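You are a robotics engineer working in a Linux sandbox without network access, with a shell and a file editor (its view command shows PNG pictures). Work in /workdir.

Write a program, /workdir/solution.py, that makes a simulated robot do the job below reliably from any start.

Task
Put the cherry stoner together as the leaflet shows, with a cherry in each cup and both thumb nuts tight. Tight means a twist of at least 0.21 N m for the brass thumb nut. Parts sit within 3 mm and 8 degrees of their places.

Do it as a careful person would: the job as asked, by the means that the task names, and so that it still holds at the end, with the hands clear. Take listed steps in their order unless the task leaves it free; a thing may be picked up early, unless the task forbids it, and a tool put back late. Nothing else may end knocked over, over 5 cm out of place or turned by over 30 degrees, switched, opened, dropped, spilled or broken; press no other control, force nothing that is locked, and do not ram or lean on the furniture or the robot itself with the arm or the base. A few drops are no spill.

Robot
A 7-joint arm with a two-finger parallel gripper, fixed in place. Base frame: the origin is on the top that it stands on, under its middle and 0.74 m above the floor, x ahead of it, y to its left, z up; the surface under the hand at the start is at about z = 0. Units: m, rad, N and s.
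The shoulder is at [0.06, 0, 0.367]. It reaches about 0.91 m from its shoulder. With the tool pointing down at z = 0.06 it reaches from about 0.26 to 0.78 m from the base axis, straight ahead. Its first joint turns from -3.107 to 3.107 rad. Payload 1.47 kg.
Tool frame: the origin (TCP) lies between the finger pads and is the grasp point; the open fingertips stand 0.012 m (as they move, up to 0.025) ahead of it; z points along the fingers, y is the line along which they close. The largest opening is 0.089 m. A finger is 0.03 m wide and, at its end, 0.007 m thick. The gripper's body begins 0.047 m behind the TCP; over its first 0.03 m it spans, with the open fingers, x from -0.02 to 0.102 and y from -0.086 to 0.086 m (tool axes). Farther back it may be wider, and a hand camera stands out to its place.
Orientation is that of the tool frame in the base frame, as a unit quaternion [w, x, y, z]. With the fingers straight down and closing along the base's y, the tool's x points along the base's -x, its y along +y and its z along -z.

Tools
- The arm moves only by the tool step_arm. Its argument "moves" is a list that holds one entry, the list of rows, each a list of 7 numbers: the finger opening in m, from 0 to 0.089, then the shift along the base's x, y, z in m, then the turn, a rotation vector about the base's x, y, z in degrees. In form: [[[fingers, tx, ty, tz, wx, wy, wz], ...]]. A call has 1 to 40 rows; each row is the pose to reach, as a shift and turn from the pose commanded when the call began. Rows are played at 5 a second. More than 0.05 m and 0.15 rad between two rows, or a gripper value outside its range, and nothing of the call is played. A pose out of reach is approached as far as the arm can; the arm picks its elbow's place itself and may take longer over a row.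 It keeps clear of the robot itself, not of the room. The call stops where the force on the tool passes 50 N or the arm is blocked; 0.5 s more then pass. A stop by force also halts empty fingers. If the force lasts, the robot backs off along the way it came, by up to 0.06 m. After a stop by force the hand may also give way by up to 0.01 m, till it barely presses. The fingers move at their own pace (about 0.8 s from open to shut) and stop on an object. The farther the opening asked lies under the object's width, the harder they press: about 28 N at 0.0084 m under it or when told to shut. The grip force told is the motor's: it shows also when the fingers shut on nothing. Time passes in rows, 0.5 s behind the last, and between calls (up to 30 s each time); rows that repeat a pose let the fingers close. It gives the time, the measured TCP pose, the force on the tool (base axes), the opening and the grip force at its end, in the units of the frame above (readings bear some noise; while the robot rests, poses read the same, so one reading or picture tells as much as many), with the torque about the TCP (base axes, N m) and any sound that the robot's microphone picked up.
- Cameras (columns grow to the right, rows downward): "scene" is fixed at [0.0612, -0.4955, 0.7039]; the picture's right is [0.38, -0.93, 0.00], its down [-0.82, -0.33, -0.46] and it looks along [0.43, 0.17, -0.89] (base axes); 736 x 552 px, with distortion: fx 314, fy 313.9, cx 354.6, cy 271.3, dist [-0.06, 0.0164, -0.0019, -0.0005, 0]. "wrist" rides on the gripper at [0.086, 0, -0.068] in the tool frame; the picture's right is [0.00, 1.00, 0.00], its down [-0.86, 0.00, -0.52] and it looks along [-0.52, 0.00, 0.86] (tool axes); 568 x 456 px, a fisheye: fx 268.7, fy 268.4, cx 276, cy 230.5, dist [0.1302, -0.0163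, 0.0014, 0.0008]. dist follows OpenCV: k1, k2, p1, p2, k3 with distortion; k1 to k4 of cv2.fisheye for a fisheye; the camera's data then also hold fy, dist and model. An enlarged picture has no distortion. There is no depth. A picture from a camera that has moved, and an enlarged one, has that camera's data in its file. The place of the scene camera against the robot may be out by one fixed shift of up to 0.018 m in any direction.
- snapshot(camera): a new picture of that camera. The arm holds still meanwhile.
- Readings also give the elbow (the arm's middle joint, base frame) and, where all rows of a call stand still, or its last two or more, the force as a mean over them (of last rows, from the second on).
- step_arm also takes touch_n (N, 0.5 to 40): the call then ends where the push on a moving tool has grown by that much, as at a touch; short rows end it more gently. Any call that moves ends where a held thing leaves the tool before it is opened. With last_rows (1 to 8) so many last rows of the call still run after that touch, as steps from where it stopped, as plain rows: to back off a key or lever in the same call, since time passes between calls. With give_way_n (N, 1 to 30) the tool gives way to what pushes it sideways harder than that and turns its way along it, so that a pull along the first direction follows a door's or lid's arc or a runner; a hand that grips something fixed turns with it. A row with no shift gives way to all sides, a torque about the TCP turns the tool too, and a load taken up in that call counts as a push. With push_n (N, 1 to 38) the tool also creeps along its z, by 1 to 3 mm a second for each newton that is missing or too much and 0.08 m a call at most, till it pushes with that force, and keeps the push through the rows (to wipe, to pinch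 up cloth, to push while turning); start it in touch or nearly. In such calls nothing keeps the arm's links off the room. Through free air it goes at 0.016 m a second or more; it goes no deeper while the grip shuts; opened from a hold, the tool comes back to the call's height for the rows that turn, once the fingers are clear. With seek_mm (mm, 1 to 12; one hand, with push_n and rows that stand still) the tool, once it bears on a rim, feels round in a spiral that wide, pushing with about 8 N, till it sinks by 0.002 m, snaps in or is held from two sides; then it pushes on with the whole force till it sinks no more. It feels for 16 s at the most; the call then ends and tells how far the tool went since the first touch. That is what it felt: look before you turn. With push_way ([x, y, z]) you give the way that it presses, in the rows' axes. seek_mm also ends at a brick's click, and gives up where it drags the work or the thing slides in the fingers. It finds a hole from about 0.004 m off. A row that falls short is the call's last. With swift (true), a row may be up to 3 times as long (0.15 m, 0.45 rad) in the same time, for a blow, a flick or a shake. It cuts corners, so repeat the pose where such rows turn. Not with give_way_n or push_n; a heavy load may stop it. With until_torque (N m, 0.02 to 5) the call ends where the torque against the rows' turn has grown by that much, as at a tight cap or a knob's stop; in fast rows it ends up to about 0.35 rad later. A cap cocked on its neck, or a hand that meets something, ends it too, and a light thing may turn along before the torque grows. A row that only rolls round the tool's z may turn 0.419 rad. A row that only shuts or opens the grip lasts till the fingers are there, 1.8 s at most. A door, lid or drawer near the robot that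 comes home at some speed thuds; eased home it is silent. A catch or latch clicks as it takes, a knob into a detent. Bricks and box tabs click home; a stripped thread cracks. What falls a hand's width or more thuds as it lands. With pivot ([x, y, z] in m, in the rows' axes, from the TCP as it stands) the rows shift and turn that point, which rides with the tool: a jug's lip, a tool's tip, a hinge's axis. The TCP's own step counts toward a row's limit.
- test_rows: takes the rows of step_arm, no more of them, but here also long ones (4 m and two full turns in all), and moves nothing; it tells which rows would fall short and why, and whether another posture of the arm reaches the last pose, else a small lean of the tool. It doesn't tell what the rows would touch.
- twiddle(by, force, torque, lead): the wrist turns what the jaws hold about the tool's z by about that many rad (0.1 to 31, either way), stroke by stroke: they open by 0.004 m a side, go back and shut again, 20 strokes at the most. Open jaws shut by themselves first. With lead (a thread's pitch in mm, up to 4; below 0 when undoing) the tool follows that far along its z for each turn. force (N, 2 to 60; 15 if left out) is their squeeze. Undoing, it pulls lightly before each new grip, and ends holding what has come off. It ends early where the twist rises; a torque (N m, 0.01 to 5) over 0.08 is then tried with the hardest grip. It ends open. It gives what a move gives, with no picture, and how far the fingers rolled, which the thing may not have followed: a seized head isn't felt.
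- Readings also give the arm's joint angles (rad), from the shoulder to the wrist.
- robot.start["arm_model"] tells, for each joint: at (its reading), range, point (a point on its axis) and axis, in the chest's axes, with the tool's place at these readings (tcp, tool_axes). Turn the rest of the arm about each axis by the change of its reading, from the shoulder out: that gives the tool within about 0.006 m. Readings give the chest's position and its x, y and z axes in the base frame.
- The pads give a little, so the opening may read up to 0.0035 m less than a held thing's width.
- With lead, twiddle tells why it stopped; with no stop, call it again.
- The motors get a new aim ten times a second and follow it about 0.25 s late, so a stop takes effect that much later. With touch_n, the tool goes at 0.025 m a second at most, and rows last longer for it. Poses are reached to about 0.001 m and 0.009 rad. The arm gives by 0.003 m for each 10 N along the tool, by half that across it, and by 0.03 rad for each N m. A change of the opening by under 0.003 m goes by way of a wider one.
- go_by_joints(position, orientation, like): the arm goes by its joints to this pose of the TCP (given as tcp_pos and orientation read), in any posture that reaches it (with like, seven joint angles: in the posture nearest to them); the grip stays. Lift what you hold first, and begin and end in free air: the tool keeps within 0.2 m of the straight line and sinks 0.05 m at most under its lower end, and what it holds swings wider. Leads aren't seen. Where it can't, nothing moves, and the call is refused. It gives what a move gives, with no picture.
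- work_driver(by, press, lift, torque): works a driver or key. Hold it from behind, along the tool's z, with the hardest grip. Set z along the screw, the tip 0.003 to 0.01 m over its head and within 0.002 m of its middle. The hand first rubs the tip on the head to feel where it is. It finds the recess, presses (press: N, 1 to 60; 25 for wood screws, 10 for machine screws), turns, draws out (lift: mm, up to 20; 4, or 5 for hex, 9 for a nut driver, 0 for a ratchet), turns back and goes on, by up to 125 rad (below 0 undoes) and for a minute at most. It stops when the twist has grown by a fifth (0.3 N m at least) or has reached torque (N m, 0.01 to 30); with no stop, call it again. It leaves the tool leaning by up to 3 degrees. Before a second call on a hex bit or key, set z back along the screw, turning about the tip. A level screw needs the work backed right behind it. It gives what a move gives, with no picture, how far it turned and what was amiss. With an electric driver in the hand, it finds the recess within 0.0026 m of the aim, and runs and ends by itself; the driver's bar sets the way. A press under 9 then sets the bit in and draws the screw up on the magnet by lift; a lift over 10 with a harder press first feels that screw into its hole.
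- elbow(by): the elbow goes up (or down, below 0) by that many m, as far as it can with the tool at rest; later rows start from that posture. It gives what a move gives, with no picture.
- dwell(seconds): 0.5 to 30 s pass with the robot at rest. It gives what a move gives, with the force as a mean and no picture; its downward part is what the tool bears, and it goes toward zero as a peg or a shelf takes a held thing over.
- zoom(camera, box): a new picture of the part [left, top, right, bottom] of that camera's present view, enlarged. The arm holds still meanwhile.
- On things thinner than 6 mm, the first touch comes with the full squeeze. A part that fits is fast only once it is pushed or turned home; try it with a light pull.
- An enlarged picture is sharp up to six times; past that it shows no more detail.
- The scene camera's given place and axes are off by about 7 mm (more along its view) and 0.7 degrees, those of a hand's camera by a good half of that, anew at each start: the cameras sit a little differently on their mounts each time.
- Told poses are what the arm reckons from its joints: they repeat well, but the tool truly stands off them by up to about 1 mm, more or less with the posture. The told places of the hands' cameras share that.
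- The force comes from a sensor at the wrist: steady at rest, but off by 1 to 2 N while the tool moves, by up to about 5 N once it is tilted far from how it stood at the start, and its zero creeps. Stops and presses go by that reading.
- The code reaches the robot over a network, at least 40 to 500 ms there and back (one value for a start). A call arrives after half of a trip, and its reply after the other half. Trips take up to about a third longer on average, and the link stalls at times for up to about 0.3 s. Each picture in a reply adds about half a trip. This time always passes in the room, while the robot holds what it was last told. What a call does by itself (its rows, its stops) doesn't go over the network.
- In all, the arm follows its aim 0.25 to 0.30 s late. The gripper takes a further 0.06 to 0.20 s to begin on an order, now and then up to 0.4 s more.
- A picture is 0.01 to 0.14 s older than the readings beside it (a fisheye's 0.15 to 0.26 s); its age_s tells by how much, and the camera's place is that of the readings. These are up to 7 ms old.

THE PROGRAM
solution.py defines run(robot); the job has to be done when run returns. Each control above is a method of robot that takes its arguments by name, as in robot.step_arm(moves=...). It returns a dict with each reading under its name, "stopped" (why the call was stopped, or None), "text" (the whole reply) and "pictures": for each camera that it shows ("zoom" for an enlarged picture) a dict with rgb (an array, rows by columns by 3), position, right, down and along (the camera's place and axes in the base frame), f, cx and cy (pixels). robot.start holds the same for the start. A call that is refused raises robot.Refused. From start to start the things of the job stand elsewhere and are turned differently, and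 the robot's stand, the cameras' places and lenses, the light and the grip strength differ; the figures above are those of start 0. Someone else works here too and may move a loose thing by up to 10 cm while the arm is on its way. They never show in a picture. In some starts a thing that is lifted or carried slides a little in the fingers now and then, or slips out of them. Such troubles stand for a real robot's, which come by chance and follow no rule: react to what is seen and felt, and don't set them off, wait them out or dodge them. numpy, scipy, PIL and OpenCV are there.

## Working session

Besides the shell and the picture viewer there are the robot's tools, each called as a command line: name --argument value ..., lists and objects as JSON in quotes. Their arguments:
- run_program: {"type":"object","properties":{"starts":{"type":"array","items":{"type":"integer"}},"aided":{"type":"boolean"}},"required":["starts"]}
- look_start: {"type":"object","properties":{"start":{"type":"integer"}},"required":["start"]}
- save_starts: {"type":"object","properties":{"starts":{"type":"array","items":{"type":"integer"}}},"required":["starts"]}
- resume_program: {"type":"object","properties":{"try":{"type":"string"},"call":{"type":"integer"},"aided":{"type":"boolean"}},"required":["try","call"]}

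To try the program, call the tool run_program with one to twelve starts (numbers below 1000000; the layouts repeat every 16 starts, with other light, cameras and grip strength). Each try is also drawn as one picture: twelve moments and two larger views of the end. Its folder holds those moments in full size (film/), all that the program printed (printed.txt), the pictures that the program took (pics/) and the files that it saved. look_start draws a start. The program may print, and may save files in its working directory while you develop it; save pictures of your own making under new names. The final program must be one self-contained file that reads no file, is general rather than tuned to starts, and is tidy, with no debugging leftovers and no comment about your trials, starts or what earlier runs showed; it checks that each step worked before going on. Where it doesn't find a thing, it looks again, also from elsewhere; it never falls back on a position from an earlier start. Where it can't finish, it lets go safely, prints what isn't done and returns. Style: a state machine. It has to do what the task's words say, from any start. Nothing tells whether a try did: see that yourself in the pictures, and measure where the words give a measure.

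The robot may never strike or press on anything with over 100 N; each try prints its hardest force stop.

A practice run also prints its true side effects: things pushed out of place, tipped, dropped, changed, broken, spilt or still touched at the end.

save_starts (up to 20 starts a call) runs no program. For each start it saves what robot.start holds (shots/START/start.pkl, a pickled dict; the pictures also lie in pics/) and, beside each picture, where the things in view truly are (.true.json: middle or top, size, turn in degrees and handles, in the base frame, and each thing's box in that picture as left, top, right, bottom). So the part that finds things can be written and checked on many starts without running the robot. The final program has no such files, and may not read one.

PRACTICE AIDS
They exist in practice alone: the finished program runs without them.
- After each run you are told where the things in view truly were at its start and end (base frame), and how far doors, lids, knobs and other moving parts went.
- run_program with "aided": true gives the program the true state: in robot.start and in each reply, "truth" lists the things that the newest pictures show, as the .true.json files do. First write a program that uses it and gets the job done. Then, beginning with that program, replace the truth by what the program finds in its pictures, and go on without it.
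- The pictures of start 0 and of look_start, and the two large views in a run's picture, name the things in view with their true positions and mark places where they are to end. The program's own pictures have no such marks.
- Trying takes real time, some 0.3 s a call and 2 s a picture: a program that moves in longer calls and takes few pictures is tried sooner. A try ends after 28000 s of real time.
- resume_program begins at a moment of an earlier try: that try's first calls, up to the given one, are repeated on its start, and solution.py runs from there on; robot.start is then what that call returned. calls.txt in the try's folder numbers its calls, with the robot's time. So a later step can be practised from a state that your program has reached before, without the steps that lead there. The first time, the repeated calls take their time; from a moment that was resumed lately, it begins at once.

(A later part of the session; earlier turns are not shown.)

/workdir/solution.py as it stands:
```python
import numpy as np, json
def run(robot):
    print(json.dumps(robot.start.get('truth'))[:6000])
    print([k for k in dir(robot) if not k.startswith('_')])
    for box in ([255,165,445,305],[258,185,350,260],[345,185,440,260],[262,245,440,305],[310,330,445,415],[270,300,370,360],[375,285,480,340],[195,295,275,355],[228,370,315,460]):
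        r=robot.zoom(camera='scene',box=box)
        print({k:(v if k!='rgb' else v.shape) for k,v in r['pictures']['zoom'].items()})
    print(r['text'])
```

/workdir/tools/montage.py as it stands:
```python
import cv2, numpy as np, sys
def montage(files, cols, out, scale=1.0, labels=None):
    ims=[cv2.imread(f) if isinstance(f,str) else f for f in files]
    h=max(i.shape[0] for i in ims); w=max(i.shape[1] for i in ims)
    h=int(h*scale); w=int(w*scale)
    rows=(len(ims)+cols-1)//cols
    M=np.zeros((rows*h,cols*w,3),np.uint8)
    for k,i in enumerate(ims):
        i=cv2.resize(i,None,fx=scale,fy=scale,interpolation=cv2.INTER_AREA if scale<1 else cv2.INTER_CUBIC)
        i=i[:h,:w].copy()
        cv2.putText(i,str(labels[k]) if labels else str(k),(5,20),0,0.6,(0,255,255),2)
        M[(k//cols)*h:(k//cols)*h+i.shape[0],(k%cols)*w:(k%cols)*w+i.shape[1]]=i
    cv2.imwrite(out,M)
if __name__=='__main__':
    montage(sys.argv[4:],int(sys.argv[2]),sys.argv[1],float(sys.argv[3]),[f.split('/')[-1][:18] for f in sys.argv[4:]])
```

```bash
cd /workdir && ls -R runs/003_start1 | head -60; cat runs/003_start1/calls.txt; head -c 3000 runs/003_start1/printed.txt; cd runs/003_start1/pics; python3 ../../../tools/montage.py /workdir/viz/a.png 2 1.3 00[1-4]_zoom.png;  python3 ../../../tools/montage.py /workdir/viz/b.png 3 0.9 00[5-9]_zoom.png
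```

```text
runs/003_start1:
calls.txt
film
film.png
pics
printed.txt
solution.py

runs/003_start1/film:
00_0s.png
01_0s.png
02_0s.png
03_0s.png
04_0s.png
05_0s.png
06_1s.png
07_1s.png
08_1s.png
09_1s.png
10_1s.png
11_1s.png

runs/003_start1/pics:
000_scene.json
000_scene.png
000_wrist.json
000_wrist.png
001_zoom.json
001_zoom.png
002_zoom.json
002_zoom.png
003_zoom.json
003_zoom.png
004_zoom.json
004_zoom.png
005_zoom.json
005_zoom.png
006_zoom.json
006_zoom.png
007_zoom.json
007_zoom.png
008_zoom.json
008_zoom.png
009_zoom.json
009_zoom.png
1 0.1 s zoom
2 0.2 s zoom
3 0.3 s zoom
4 0.4 s zoom
5 0.5 s zoom
6 0.6 s zoom
7 0.7 s zoom
8 0.8 s zoom
9 0.9 s zoom
[{"name": "white stone tub", "centre": [0.552, 0.302, 0.018], "size": [0.128, 0.088, 0.036], "yaw": -69.0, "tilt": 0, "foot_top_z": [0.0, 0.036]}, {"name": "white cup plate", "centre": [0.621, 0.082, 0.012], "size": [0.2, 0.098, 0.024], "yaw": 33.0, "tilt": 0, "foot_top_z": [0.0, 0.024]}, {"name": "ripe cherry", "centre": [0.336, -0.068, 0.014], "size": [0.024, 0.023, 0.02], "yaw": -135.0, "tilt": 8, "foot_top_z": [0.002, 0.026]}, {"name": "ripe cherry", "centre": [0.301, -0.105, 0.014], "size": [0.024, 0.023, 0.02], "yaw": -68.0, "tilt": 8, "foot_top_z": [0.002, 0.026]}, {"name": "ripe cherry", "centre": [0.266, -0.14, 0.014], "size": [0.024, 0.023, 0.02], "yaw": -1.0, "tilt": 8, "foot_top_z": [0.002, 0.026]}, {"name": "ripe cherry", "centre": [0.302, -0.029, 0.014], "size": [0.024, 0.023, 0.02], "yaw": 66.0, "tilt": 8, "foot_top_z": [0.002, 0.026]}, {"name": "ripe cherry", "centre": [0.264, -0.065, 0.014], "size": [0.024, 0.023, 0.02], "yaw": 133.0, "tilt": 8, "foot_top_z": [0.002, 0.026]}, {"name": "ripe cherry", "centre": [0.227, -0.103, 0.014], "size": [0.024, 0.023, 0.02], "yaw": -160.0, "tilt": 8, "foot_top_z":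 [0.002, 0.026]}, {"name": "clear splash guard", "centre": [0.786, 0.2, 0.014], "size": [0.128, 0.088, 0.028], "yaw": -128.0, "tilt": 0, "foot_top_z": [0.0, 0.028]}, {"name": "red punch head", "centre": [0.442, -0.087, 0.038], "size": [0.2, 0.058, 0.075], "yaw": -139.0, "tilt": 0, "foot_top_z": [0.0, 0.075]}, {"name": "coil spring", "centre": [0.464, -0.177, 0.025], "size": [0.016, 0.016, 0.05], "yaw": 170.0, "tilt": 0, "foot_top_z": [0.0, 0.05]}, {"name": "coil spring", "centre": [0.469, 0.012, 0.007], "size": [0.016, 0.016, 0.05], "yaw": -137.0, "tilt": 90, "foot_top_z": [-0.003, 0.018]}, {"name": "brass thumb nut", "centre": [0.412, -0.277, 0.008], "size": [0.03, 0.03, 0.015], "yaw": -61.0, "tilt": 0, "foot_top_z": [0.0, 0.015]}, {"name": "brass thumb nut", "centre": [0.255, 0.017, 0.008], "size": [0.03, 0.03, 0.015], "yaw": -146.0, "tilt": 0, "foot_top_z": [0.0, 0.015]}, {"name": "stoner leaflet", "centre": [0.685, -0.134, 0.133], "size": [0.42, 0.193, 0.265], "yaw": -135.0, "tilt": 0, "foot_top_z": [0.0, 0.265]}, {"name": "shallow cherry dish", "centre": [0.283, -0.085, 0.006], "size": [0.165, 0.115, 0.012], "yaw": -135.0, "tilt": 0, "foot_top_z": [0.0, 0.012]}]
['Refused', 'start']
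{'position': array([0.2317, 0.4845, 0.7057]), 'right': array([-0.7986, -0.6018,  0.    ]), 'down': array([-0.4041,  0.5362, -0.7411]), 'along': array([ 0.446 , -0.5919, -0.6714]), 'f': 1478.2, 'cx': 385.6, 'cy': 415.7, 'age_s': 0.103, 'rgb': (550, 736, 3)}
{'position': array([0.2317, 0.4845, 0.7057]), 'right': array([-0.7986, -0.6018,  0.    ]), 'down': array([-0.4041,  0.5362, -0.7411]), 'along': array([ 0.446 , -0.5919, -0.6714]), 'f': 2805.0, 'cx': 739.0, 'cy': 633.0, 'age_s': 0.08, 'rgb': (550, 736, 3)}
{'position': array([0.2317, 0.4845, 0.7057]), 'right': array([-0.7986, -0.6018,  0.    ]), 'down': array([-0.4041,  0.5362, -0.7411]), 'along': a
```

View /workdir/viz/a.png

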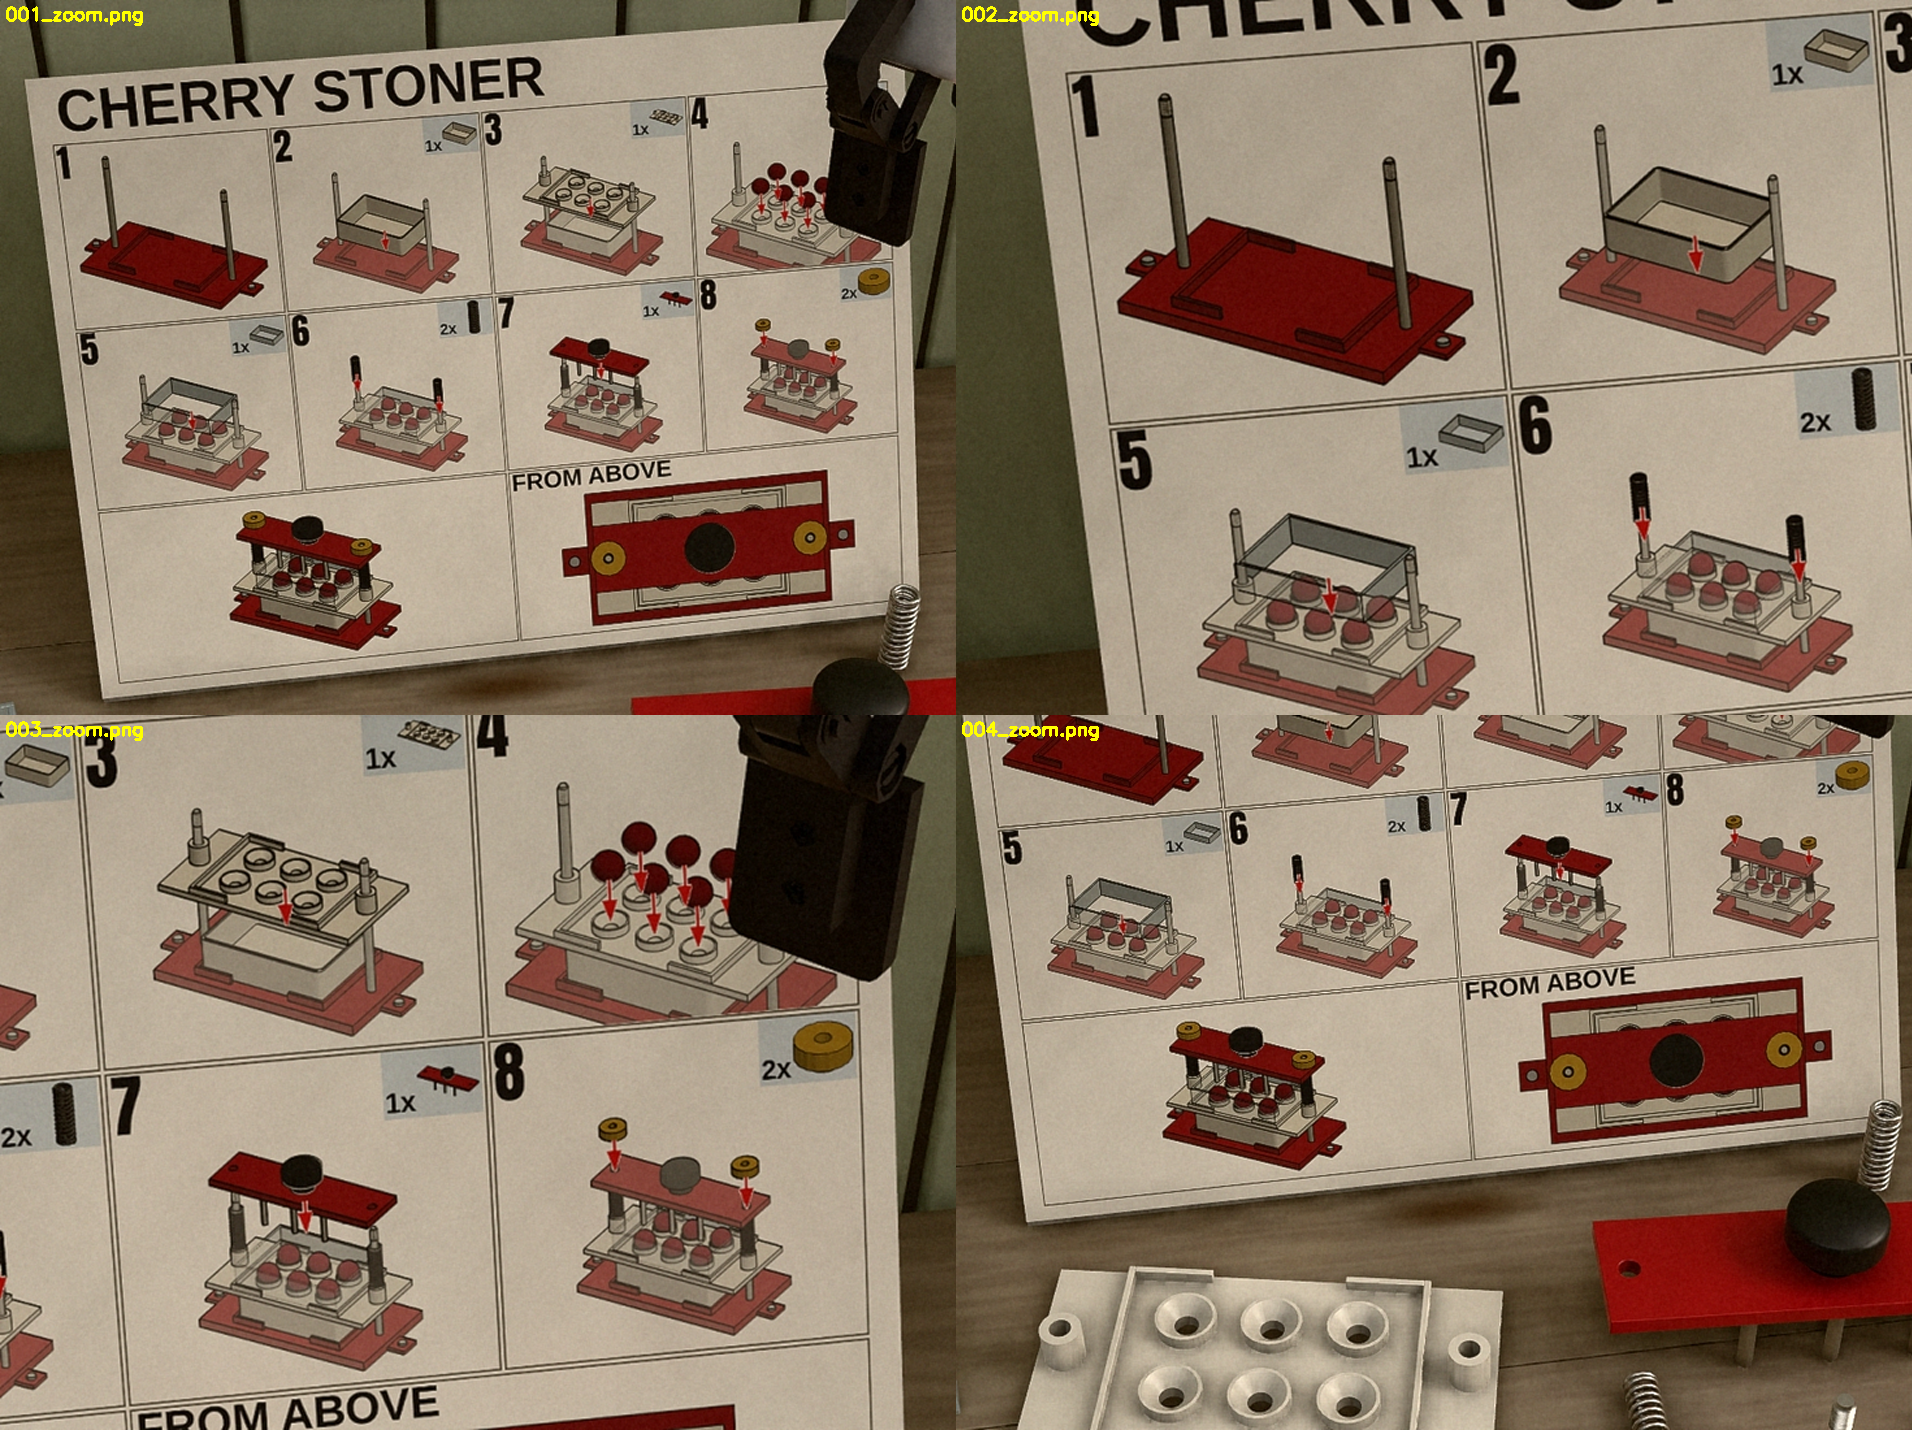

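View /workdir/viz/b.png

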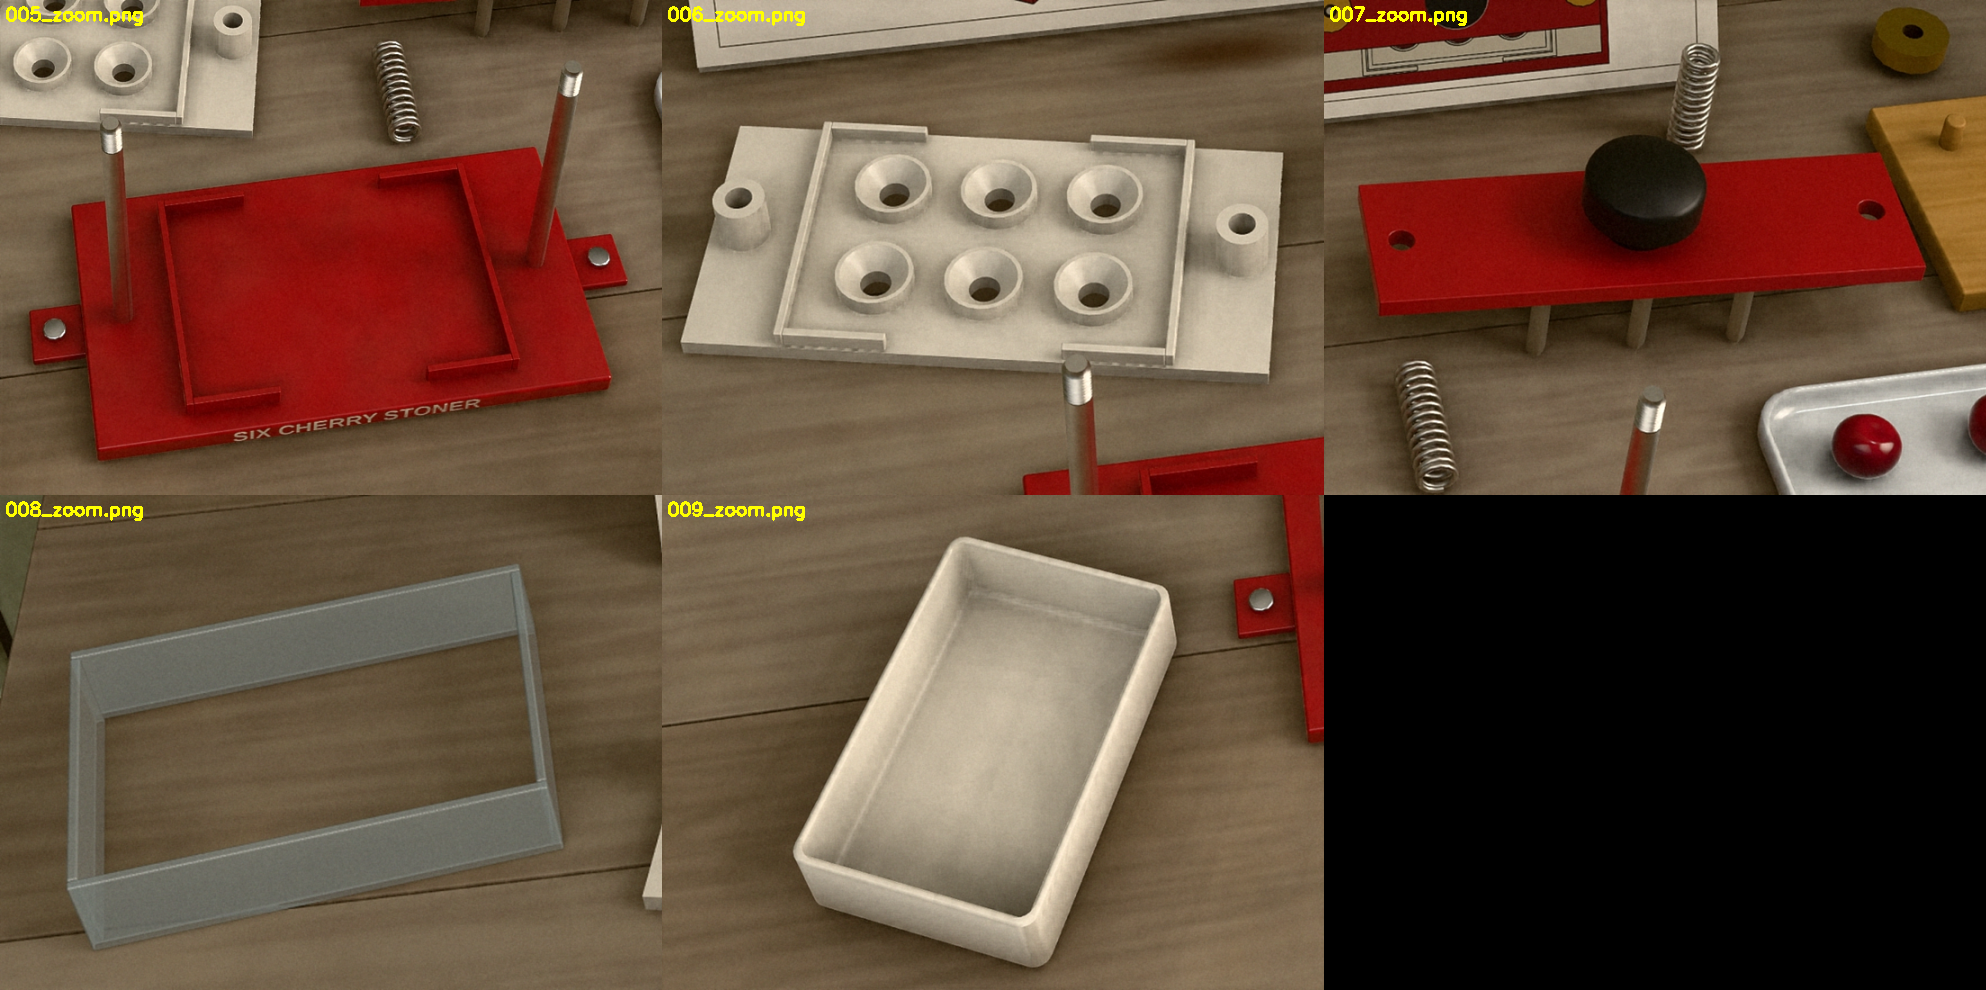

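```bash
cd /workdir
cat > tools/explib.py <<'E'
import numpy as np, time, pickle
from scipy.spatial.transform import Rotation as Rot
def rot(v): return Rot.from_rotvec(v).as_matrix()
def down(yaw):
    c,s=np.cos(yaw),np.sin(yaw)
    return np.array([[c,s,0],[s,-c,0],[0,0,-1.]])
class A:
    def __init__(s,robot):
        s.r=robot; s.take(robot.start); s.g=0.089; s.log=[]
    def take(s,r):
        s.last=r
        if 'tcp_pos' in r:
            s.p=np.array(r['tcp_pos']); q=r['orientation']; s.R=Rot.from_quat([q[1],q[2],q[3],q[0]]).as_matrix()
        return r
    def move(s,p,R=None,g=None,step=0.04,**kw):
        R=s.R if R is None else R
        if g is not None: s.g=g
        d=np.array(p)-s.p; w=Rot.from_matrix(R@s.R.T).as_rotvec()
        n=int(max(1,np.ceil(np.linalg.norm(d)/step),np.ceil(np.linalg.norm(w)/0.14)))
        rows=[[s.g,*(d*k/n),*np.degrees(w*k/n)] for k in range(1,n+1)]
        return s.take(s.r.step_arm(moves=[[list(map(float,x)) for x in rows]],**kw))
E
cat tools/explib.py > solution.py; cat >> solution.py <<'E'
def run(robot):
    a=A(robot)
    t0=time.time()
    r=a.move([0.40,-0.1,0.3],down(np.pi))
    print(r['text'], list(r.keys()), list(r['pictures'].keys()), time.time()-t0)
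    for yaw in (2.0,1.0,0.0):
        r=a.move([0.40,-0.1,0.3],down(yaw)); print(r['joint angles'], r['stopped'], r['tcp_pos'])
    r=robot.snapshot(camera='wrist'); print(r['text'], list(r.keys()))
    for box in ([0,0,568,456],[142,114,426,342],[200,20,400,180],[236,190,316,270],[0,0,200,160]):
        r=robot.zoom(camera='wrist',box=box)
        print(box,{k:(v if k!='rgb' else v.shape) for k,v in r['pictures']['zoom'].items() if k in('f','cx','cy','rgb','along')})
    print(r['text'],list(r.keys()))
    r=robot.test_rows(moves=[[[0.089,0.4,-0.2,-0.25,0,0,0]]]); print(r)
    r=robot.test_rows(moves=[[[0.089,0.1,0,-0.25,0,0,0]]]); print(r)
    r=robot.test_rows(moves=[[[0.089,-0.25,0,-0.28,0,0,0]]]); print(r)
    r=robot.dwell(seconds=1); print(r['text'])
E
```

```text
(no output)
```

run_program --starts '[0]'

```text
start 0: the program ran to its end; ended at 11 s after 14 calls; force stops 0; side effects: none; picture: runs/004_start0/film.png
truly, at the start (base frame, m): white stone tub middle [0.625, -0.074, 0.018], turned 167.0 degrees; white cup plate middle [0.584, -0.38, 0.012], turned 176.0 degrees; ripe cherry middle [0.23, -0.217, 0.014], turned -148.0 degrees; ripe cherry middle [0.187, -0.244, 0.014], turned -81.0 degrees; ripe cherry middle [0.145, -0.27, 0.014], turned -14.0 degrees; ripe cherry middle [0.206, -0.171, 0.014], turned 53.0 degrees; ripe cherry middle [0.16, -0.197, 0.014], turned 120.0 degrees; ripe cherry middle [0.115, -0.225, 0.014], turned -173.0 degrees; clear splash guard middle [0.772, -0.411, 0.014], turned -175.0 degrees; red punch head middle [0.316, -0.387, 0.038], turned 175.0 degrees; coil spring middle [0.103, -0.468, 0.007], turned 9.0 degrees; coil spring middle [0.151, -0.491, 0.025], turned 150.0 degrees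; brass thumb nut middle [0.481, -0.222, 0.018], turned 123.0 degrees; brass thumb nut middle [0.13, -0.161, 0.008], turned 20.0 degrees; shallow cherry dish middle [0.174, -0.221, 0.006], turned -149.0 degrees; stoner leaflet middle [0.475, -0.565, 0.133], turned 178.0 degrees
truly, at the end (base frame, m): white stone tub middle [0.625, -0.074, 0.018], turned 167.0 degrees; white cup plate middle [0.584, -0.38, 0.012], turned 176.0 degrees; ripe cherry middle [0.23, -0.217, 0.014], turned -148.0 degrees; ripe cherry middle [0.187, -0.244, 0.014], turned -81.0 degrees; ripe cherry middle [0.145, -0.27, 0.014], turned -14.0 degrees; ripe cherry middle [0.206, -0.171, 0.014], turned 53.0 degrees; ripe cherry middle [0.16, -0.197, 0.014], turned 120.0 degrees; ripe cherry middle [0.115, -0.225, 0.014], turned -173.0 degrees; clear splash guard middle [0.772, -0.411, 0.014], turned -175.0 degrees; red punch head middle [0.316, -0.387, 0.038], turned 175.0 degrees; coil spring middle [0.103, -0.468, 0.007], turned 9.0 degrees; coil spring middle [0.151, -0.491, 0.025], turned 150.0 degrees; brass thumb nut middle [0.481, -0.222, 0.018], turned 123.0 degrees; brass thumb nut middle [0.13, -0.161, 0.008], turned 20.0 degrees; shallow cherry dish middle [0.174, -0.221, 0.006], turned -149.0 degrees
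105, 1.799, 3.056] None [0.4, -0.1003, 0.301]
[-2.377, -2.025, 0.761, 2.313, 1.384, 2.459, 3.065] None [0.3989, -0.101, 0.3009]
[-2.382, -2.014, 0.763, 2.307, 1.377, 2.463, 3.056] None [0.398, -0.1014, 0.3018]
taken ['stopped', 'text', 'taken', 'pictures']
[0, 0, 568, 456] {'along': array([ 0.1036, -0.4997, -0.8599]), 'f': 132.4, 'cx': 283.8, 'cy': 283.8, 'rgb': (568, 568, 3)}
[142, 114, 426, 342] {'along': array([ 0.1036, -0.4998, -0.8599]), 'f': 483.2, 'cx': 265.6, 'cy': 289.2, 'rgb': (568, 568, 3)}
[200, 20, 400, 180] {'along': array([ 0.1037, -0.4998, -0.8599]), 'f': 632.2, 'cx': 210.8, 'cy': 647.3, 'rgb': (568, 568, 3)}
[236, 190, 316, 270] {'along': array([ 0.1037, -0.4998, -0.8599]), 'f': 1889.1, 'cx': 283.8, 'cy': 287.6, 'rgb': (568, 568, 3)}
[0, 0, 200, 160] {'along': array([ 0.1037, -0.4997, -0.8599]), 'f': 303.2, 'cx': 650.0, 'cy': 650.0, 'rgb': (568, 568, 3)}
1.13 times; it has an f, cx and cy of its own ['stopped', 'text', '1.13 times; it has an f, cx and cy of its own', 'pictures']
{'stopped': None, 'text': 'would fall short: row 1 (row 1: joint 2, 7 at its end (1 is at the shoulder); short by 0.509 m and 0.0 rad; no clear posture reaches the last pose from here)', 'would fall short': 'row 1 (row 1: joint 2, 7 at its end (1 is at the shoulder); short by 0.509 m and 0.0 rad; no clear posture reaches the last pose from here)', 'pictures': {}}
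{'stopped': None, 'text': 'would fall short: row 1 (row 1: joint 2, 7 at its end (1 is at the shoulder); short by 0.267 m and 0.0 rad; another posture of the arm reaches the last pose)', 'would fall short': 'row 1 (row 1: joint 2, 7 at its end (1 is at the shoulder); short by 0.267 m and 0.0 rad; another posture of the arm reaches the last pose)', 'pictures': {}}
{'stopped': None, 'text': "would fall short: row 1 (row 1: the arm would meet the robot's body; short by 0.223 m and 0.0 rad; no clear posture reaches the last pose from here)", 'would fall short': "row 1 (row 1: the arm would meet the robot's body; short by 0.223 m and 0.0 rad; no clear posture reaches the last pose from here)", 'pictures': {}}
t: 10.9
tcp_pos: [0.398, -0.1015, 0.3018]
orientation: [-0.004, 0.631, 0.776, 0.002]
force: [-0.1, 0.1, -0.1]
mean force: [0.11, -0.07, 0.0]
torque: [-0.01, -0.01, 0.0]
finger_gap: 0.0888
gripper_force: 0.1
joint angles: [-2.382, -2.016, 0.761, 2.307, 1.375, 2.463, 3.056]
elbow: [0.2891, 0.1671, 0.275]
chest position: [0.0001, -0.0001, 0.367]
chest axes: [[1.0, 0.0, 0.0], [0.0, 1.0, 0.0], [0.0, 0.0, 1.0]]
```

```bash
cd /workdir && head -c 1500 runs/004_start0/printed.txt; cat runs/004_start0/calls.txt; ls runs/004_start0/pics; cd runs/004_start0/pics; python3 ../../../tools/montage.py /workdir/viz/a.png 3 1 $(ls *wrist.png | tail -1) *zoom.png; python3 -c "
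import pickle
for i in range(16):
    d=pickle.load(open(f'/workdir/shots/{i}/start.pkl','rb')); print(i,d['joint angles'],d['chest position'],d['arm_model']['point'][0], d['pictures']['wrist']['cx'],d['pictures']['wrist']['dist'])"
```

```text
t: 1.4
tcp_pos: [0.3999, -0.0997, 0.2998]
orientation: [0.0, -0.001, 1.0, -0.002]
force: [-0.6, 0.1, 0.1]
torque: [0.0, -0.06, 0.01]
finger_gap: 0.0888
gripper_force: 0.1
joint angles: [-0.819, -0.412, 0.497, 2.478, 0.218, 1.04, 2.672]
elbow: [0.0269, 0.0719, 0.6542]
joints allow a turn about the tool's z of: [1.047, -6.283]
chest position: [0.0001, -0.0001, 0.367]
chest axes: [[1.0, 0.0, 0.0], [0.0, 1.0, 0.0], [0.0, 0.0, 1.0]] ['stopped', 'text', 't', 'tcp_pos', 'orientation', 'force', 'torque', 'finger_gap', 'gripper_force', 'joint angles', 'elbow', "joints allow a turn about the tool's z of", 'chest position', 'chest axes', 'pictures'] [] 0.894268274307251
[-1.909, -1.422, 1.068, 2.367, 1.105, 1.799, 3.056] None [0.4, -0.1003, 0.301]
[-2.377, -2.025, 0.761, 2.313, 1.384, 2.459, 3.065] None [0.3989, -0.101, 0.3009]
[-2.382, -2.014, 0.763, 2.307, 1.377, 2.463, 3.056] None [0.398, -0.1014, 0.3018]
taken ['stopped', 'text', 'taken', 'pictures']
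[0, 0, 568, 456] {'along': array([ 0.1036, -0.4997, -0.8599]), 'f': 132.4, 'cx': 283.8, 'cy': 283.8, 'rgb': (568, 568, 3)}
[142, 114, 426, 342] {'along': array([ 0.1036, -0.4998, -0.8599]), 'f': 483.2, 'cx': 265.6, 'cy': 289.2, 'rgb': (568, 568, 3)}
[200, 20, 400, 180] {'along': array([ 0.1037, -0.4998, -0.8599]), 'f': 632.2, 'cx': 210.8, 'cy': 647.3, 'rgb': (568, 568, 3)}
[236, 190, 316, 270] {'along': array([ 0.1037, -0.4998, -0.8599]), 'f': 1889.1, 'cx': 283.8, 'cy': 287.6, 'rgb': (568, 568, 3)}
[0, 0, 200, 160] {'along': array([ 0.11 1.4 s step_arm
2 4.6 s step_arm
3 6.6 s step_arm
4 7.5 s step_arm
5 7.6 s snapshot
6 7.9 s zoom
7 8.1 s zoom
8 8.3 s zoom
9 8.5 s zoom
10 8.8 s zoom
11 9.0 s test_rows
12 9.1 s test_rows
13 9.3 s test_rows
14 10.9 s dwell
000_scene.json
000_scene.png
000_wrist.json
000_wrist.png
006_wrist.json
006_wrist.png
007_zoom.json
007_zoom.png
008_zoom.json
008_zoom.png
009_zoom.json
009_zoom.png
010_zoom.json
010_zoom.png
011_zoom.json
011_zoom.png
0 [-0.967, -0.232, 0.365, 2.168, 0.087, 1.192, 2.496] [0.0001, -0.0001, 0.367] [0.06, 0.0, 0.0] 276.0 [ 0.1302 -0.0163  0.0014  0.0008]
1 [-1.749, -0.883, 1.147, 2.164, 0.784, 1.48, 2.251] [-0.0001, -0.0, 0.367] [0.06, 0.0, 0.0] 276.0 [ 0.1302 -0.0163  0.0014  0.0008]
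2 [-1.239, 0.117, -0.056, 1.925, 0.007, 1.1, 1.843] [-0.0, 0.0001, 0.367] [0.06, 0.0, 0.0] 276.0 [ 0.1302 -0.0163  0.0014  0.0008]
3 [-1.023, -0.187, 0.555, 2.152, 0.108, 1.152, 2.621] [-0.0001, 0.0001, 0.367] [0.06, 0.0, 0.0] 276.0 [ 0.1302 -0.0163  0.0014  0.0008]
4 [-1.286, -0.227, 0.093, 2.19, 0.023, 1.178, 1.937] [-0.0001, 0.0001, 0.3669] [0.06, 0.0, 0.0] 276.0 [ 0.1302 -0.0163  0.0014  0.0008]
5 [-0.93, -0.283, 0.093, 2.292, 0.028, 1.131, 2.286] [-0.0003, -0.0001, 0.367] [0.06, 0.0, 0.0] 276.0 [ 0.1302 -0.0163  0.0014  0.0008]
6 [1.567, -0.785, -1.112, 2.143, -0.695, 1.452, -2.433] [0.0002, 0.0001, 0.3669] [0.06, 0.0, 0.0] 276.0 [ 0.1302 -0.0163  0.0014  0.0008]
7 [-0.819, -0.304, 0.099, 2.286, 0.035, 1.157, 2.405] [0.0002, -0.0, 0.3671] [0.06, 0.0, 0.0] 276.0 [ 0.1302 -0.0163  0.0014  0.0008]
8 [-0.923, -0.209, 0.056, 2.063, 0.01, 1.288, 2.269] [0.0001, 0.0001, 0.3669] [0.06, 0.0, 0.0] 276.0 [ 0.1302 -0.0163  0.0014  0.0008]
9 [-1.658, 0.963, 1.983, 2.255, -0.859, 1.464, -2.452] [0.0, 0.0, 0.3669] [0.06, 0.0, 0.0] 276.0 [ 0.1302 -0.0163  0.0014  0.0008]
10 [-1.011, -0.361, 0.084, 2.328, 0.033, 1.175, 2.199] [0.0, -0.0001, 0.3669] [0.06, 0.0, 0.0] 276.0 [ 0.1302 -0.0163  0.0014  0.0008]
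11 [1.112, -0.654, -0.656, 2.34, -0.387, 1.365, -2.494] [0.0003, -0.0001, 0.3671] [0.06, 0.0, 0.0] 276.0 [ 0.1302 -0.0163  0.0014  0.0008]
12 [-1.171, 0.038, 0.012, 1.84, 0.0, 1.264, 1.979] [-0.0002, -0.0, 0.3669] [0.06, 0.0, 0.0] 276.0 [ 0.1302 -0.0163  0.0014  0.0008]
13 [1.161, -0.641, -0.628, 2.304, -0.365, 1.393, -2.442] [0.0, -0.0001, 0.3669] [0.06, 0.0, 0.0] 276.0 [ 0.1302 -0.0163  0.0014  0.0008]
14 [-1.674, -0.911, 1.182, 2.206, 0.831, 1.449, 2.313] [0.0, -0.0, 0.3671] [0.06, 0.0, 0.0] 276.0 [ 0.1302 -0.0163  0.0014  0.0008]
15 [-1.48, -0.201, 0.082, 2.189, 0.019, 1.154, 1.735] [-0.0001, -0.0002, 0.367] [0.06, 0.0, 0.0] 276.0 [ 0.1302 -0.0163  0.0014  0.0008]
```

View /workdir/viz/a.png

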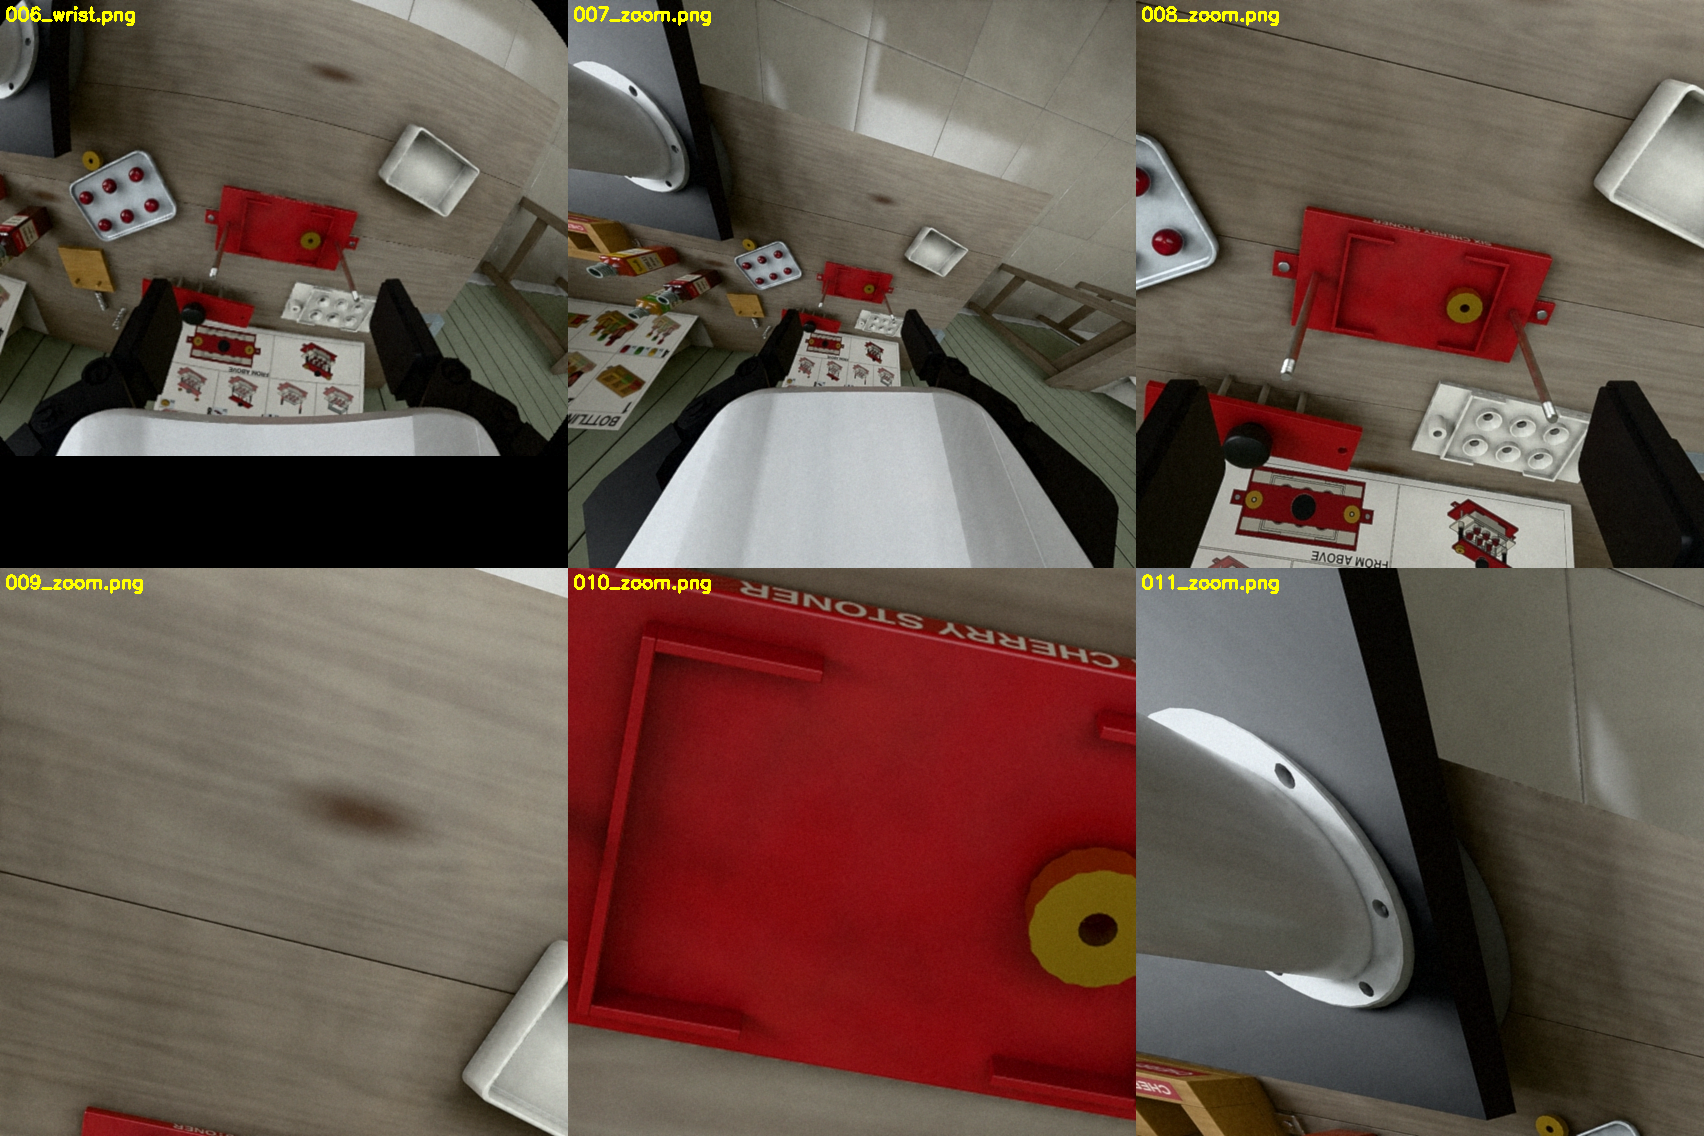

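View /workdir/runs/004_start0/film.png

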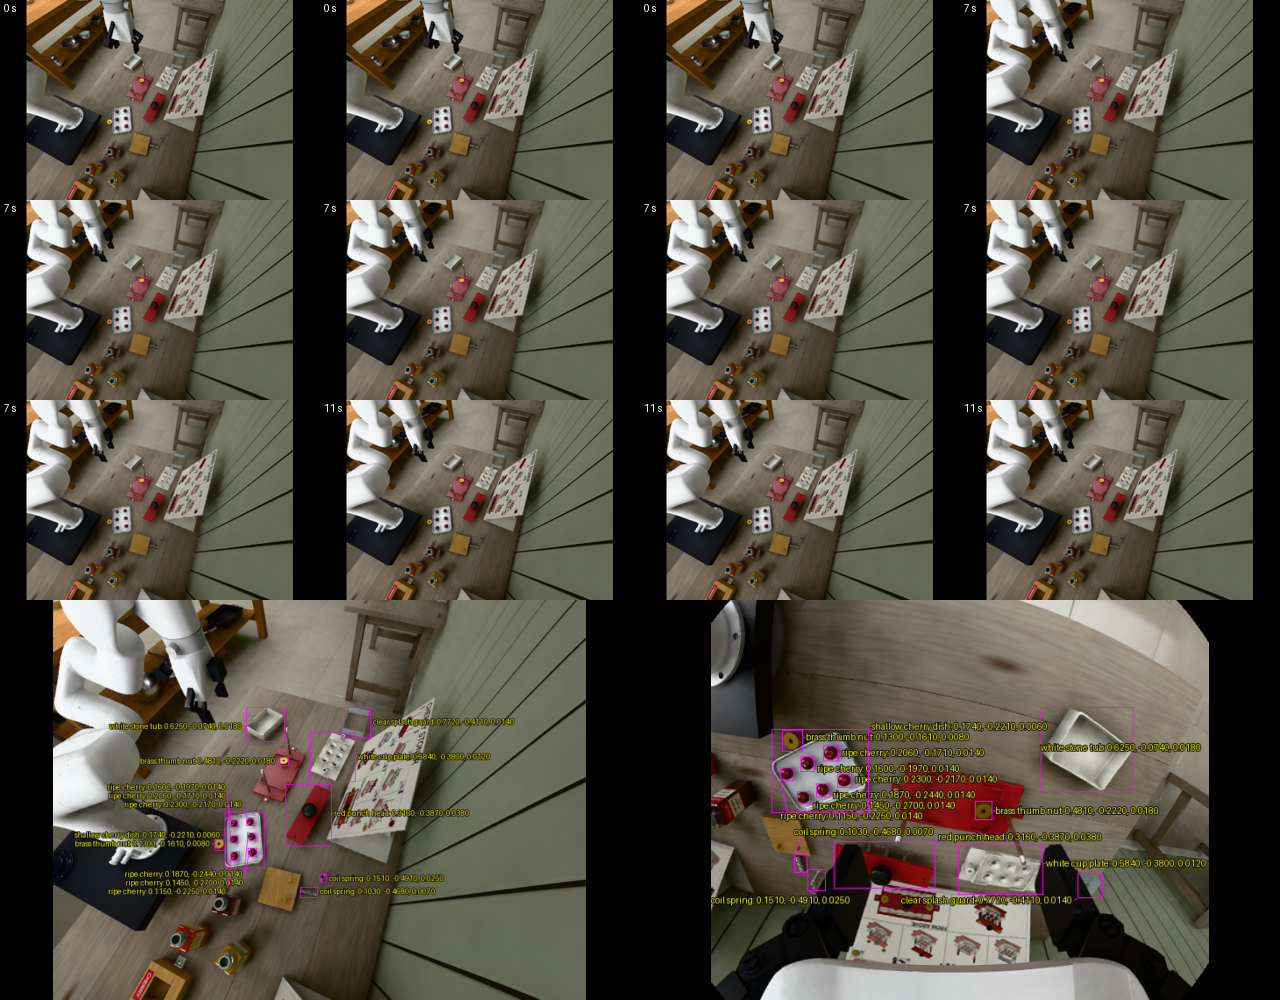

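```bash
cd /workdir
cat >> tools/explib.py <<'E'
class Kin:
    def __init__(s,start):
        m=start['arm_model']; c=np.array(start['chest position'])
        s.at=np.array(m['at']); s.pt=np.array(m['point'])+c; s.ax=np.array(m['axis']); s.ax/=np.linalg.norm(s.ax,axis=1)[:,None]
        s.tcp=np.array(m['tcp'])+c; s.R0=Rot.from_matrix(np.array(m['tool_axes']).T).as_matrix(); s.lim=np.array(m['range'])
    def fk(s,q):
        R=np.eye(3); t=np.zeros(3); P=[];X=[]
        for i in range(7):
            P.append(R@s.pt[i]+t); X.append(R@s.ax[i])
            Q=rot(s.ax[i]*(q[i]-s.at[i])); t=t+R@(s.pt[i]-Q@s.pt[i]); R=R@Q
        return R@s.tcp+t,R@s.R0,np.array(P),np.array(X)
    def ik(s,p,R):
        b=np.arctan2(p[1],p[0]-0.06); yaw=np.arctan2(R[1,1],R[0,1])+np.pi/2
        q=np.array([b,0.2,0,1.9,0,1.2,(b-yaw+np.pi)%(2*np.pi)-np.pi])
        for it in range(80):
            a,Q,P,X=s.fk(q); e=np.r_[p-a,Rot.from_matrix(R@Q.T).as_rotvec()*0.3]
            J=np.r_[np.cross(X,a-P).T,X.T*0.3]; J[:,2]=0
            if np.linalg.norm(e)<1e-5: break
            dq=J.T@np.linalg.solve(J@J.T+1e-4*np.eye(6),e); q=q+dq*min(1,0.4/np.abs(dq).max())
        return q,np.linalg.norm(e)
def quat(R):
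    x,y,z,w=Rot.from_matrix(R).as_quat(); return [float(w),float(x),float(y),float(z)]
CAMP=np.array([0.0855,0,-0.0676]); CAMR=np.array([[0,1,0],[-0.856,0,-0.517],[-0.517,0,0.856]]).T
def fish(d):
    r=np.hypot(d[0],d[1])+1e-12; th=np.arctan2(r,d[2]); k=[0.1302,-0.0163,0.0014,0.0008]
    td=th*(1+k[0]*th**2+k[1]*th**4+k[2]*th**6+k[3]*th**8)
    return np.array([276+268.7*td*d[0]/r,230.5+268.4*td*d[1]/r])
def zoom_at(a,P,rad):
    c=a.p+a.R@CAMP; d=(a.R@CAMR).T@(np.array(P)-c); u=fish(d); h=max(30,268*rad/np.linalg.norm(d))
    return a.r.zoom(camera='wrist',box=[int(max(0,u[0]-h)),int(max(0,u[1]-h)),int(min(568,u[0]+h)),int(min(456,u[1]+h))])
def look_pose(P,dist,yaw,tilt=0,off=0.12):
    R=down(yaw)@rot([0,tilt,0]); d=R@CAMR@np.array([0,-np.sin(off),np.cos(off)])
    return np.array(P)-d*dist-R@CAMP,R
def jgo(a,k,p,R):
    q,e=k.ik(np.array(p),R)
    r=a.take(a.r.go_by_joints(position=list(map(float,p)),orientation=quat(R),like=list(map(float,q))))
    return r,q,e
E
cat tools/explib.py > solution.py; cat >> solution.py <<'E'
def run(robot):
    a=A(robot); k=Kin(robot.start)
    print(k.fk(robot.start['joint angles'])[:2])
    B=np.array([0.44,-0.22,0.05])
    r,q,e=jgo(a,k,[0.42,-0.15,0.3],down(-0.4)); print(r['text'],q,e)
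    def shots(name,P,rad,dist,views):
        for yaw,tilt in views:
            p,R=look_pose(P,dist,yaw,tilt)
            a.move(p,R); a.take(robot.dwell(seconds=0.5))
            zoom_at(a,P,rad)
            print(name,yaw,tilt,a.last['tcp_pos'],a.last['joint angles'],np.round(k.fk(a.last['joint angles'])[0]-a.p,4))
    shots('base',B,0.16,0.3,[(0,0),(0.8,0),(1.6,0),(1.6,-0.4),(0,-0.4),(-0.8,0),(-1.6,0),(-2.4,0),(-2.4,-0.3)])
    shots('plate',[0.549,-0.381,0.01],0.12,0.28,[(-2.4,0),(-1.0,0.3),(0,0),(1.0,0),(1.6,0),(1.6,-0.3)])
    shots('head',[0.31,-0.375,0.04],0.12,0.28,[(1.4,-0.3),(1.4,0),(0,0),(-1.0,0.3),(-3,0)])
    shots('spring',[0.315,-0.457,0.02],0.04,0.29,[(-3,0),(-1,0.4),(0,0),(1.3,0.1)])
    shots('nut',[0.373,-0.445,0.01],0.035,0.29,[(1.3,0.1),(0,0),(-1,0.4)])
    shots('dish',[0.179,-0.227,0.01],0.11,0.29,[(-1,0),(0,0),(-2,0)])
    shots('tub',[0.72,-0.179,0.02],0.09,0.27,[(-2,0),(-2.8,0),(1.5,0),(2.4,-0.3)])
    shots('guard',[0.752,-0.394,0.02],0.09,0.3,[(2.2,-0.1),(1.8,-0.2),(2.2,-0.4)])
E
```

```text
(no output)
```

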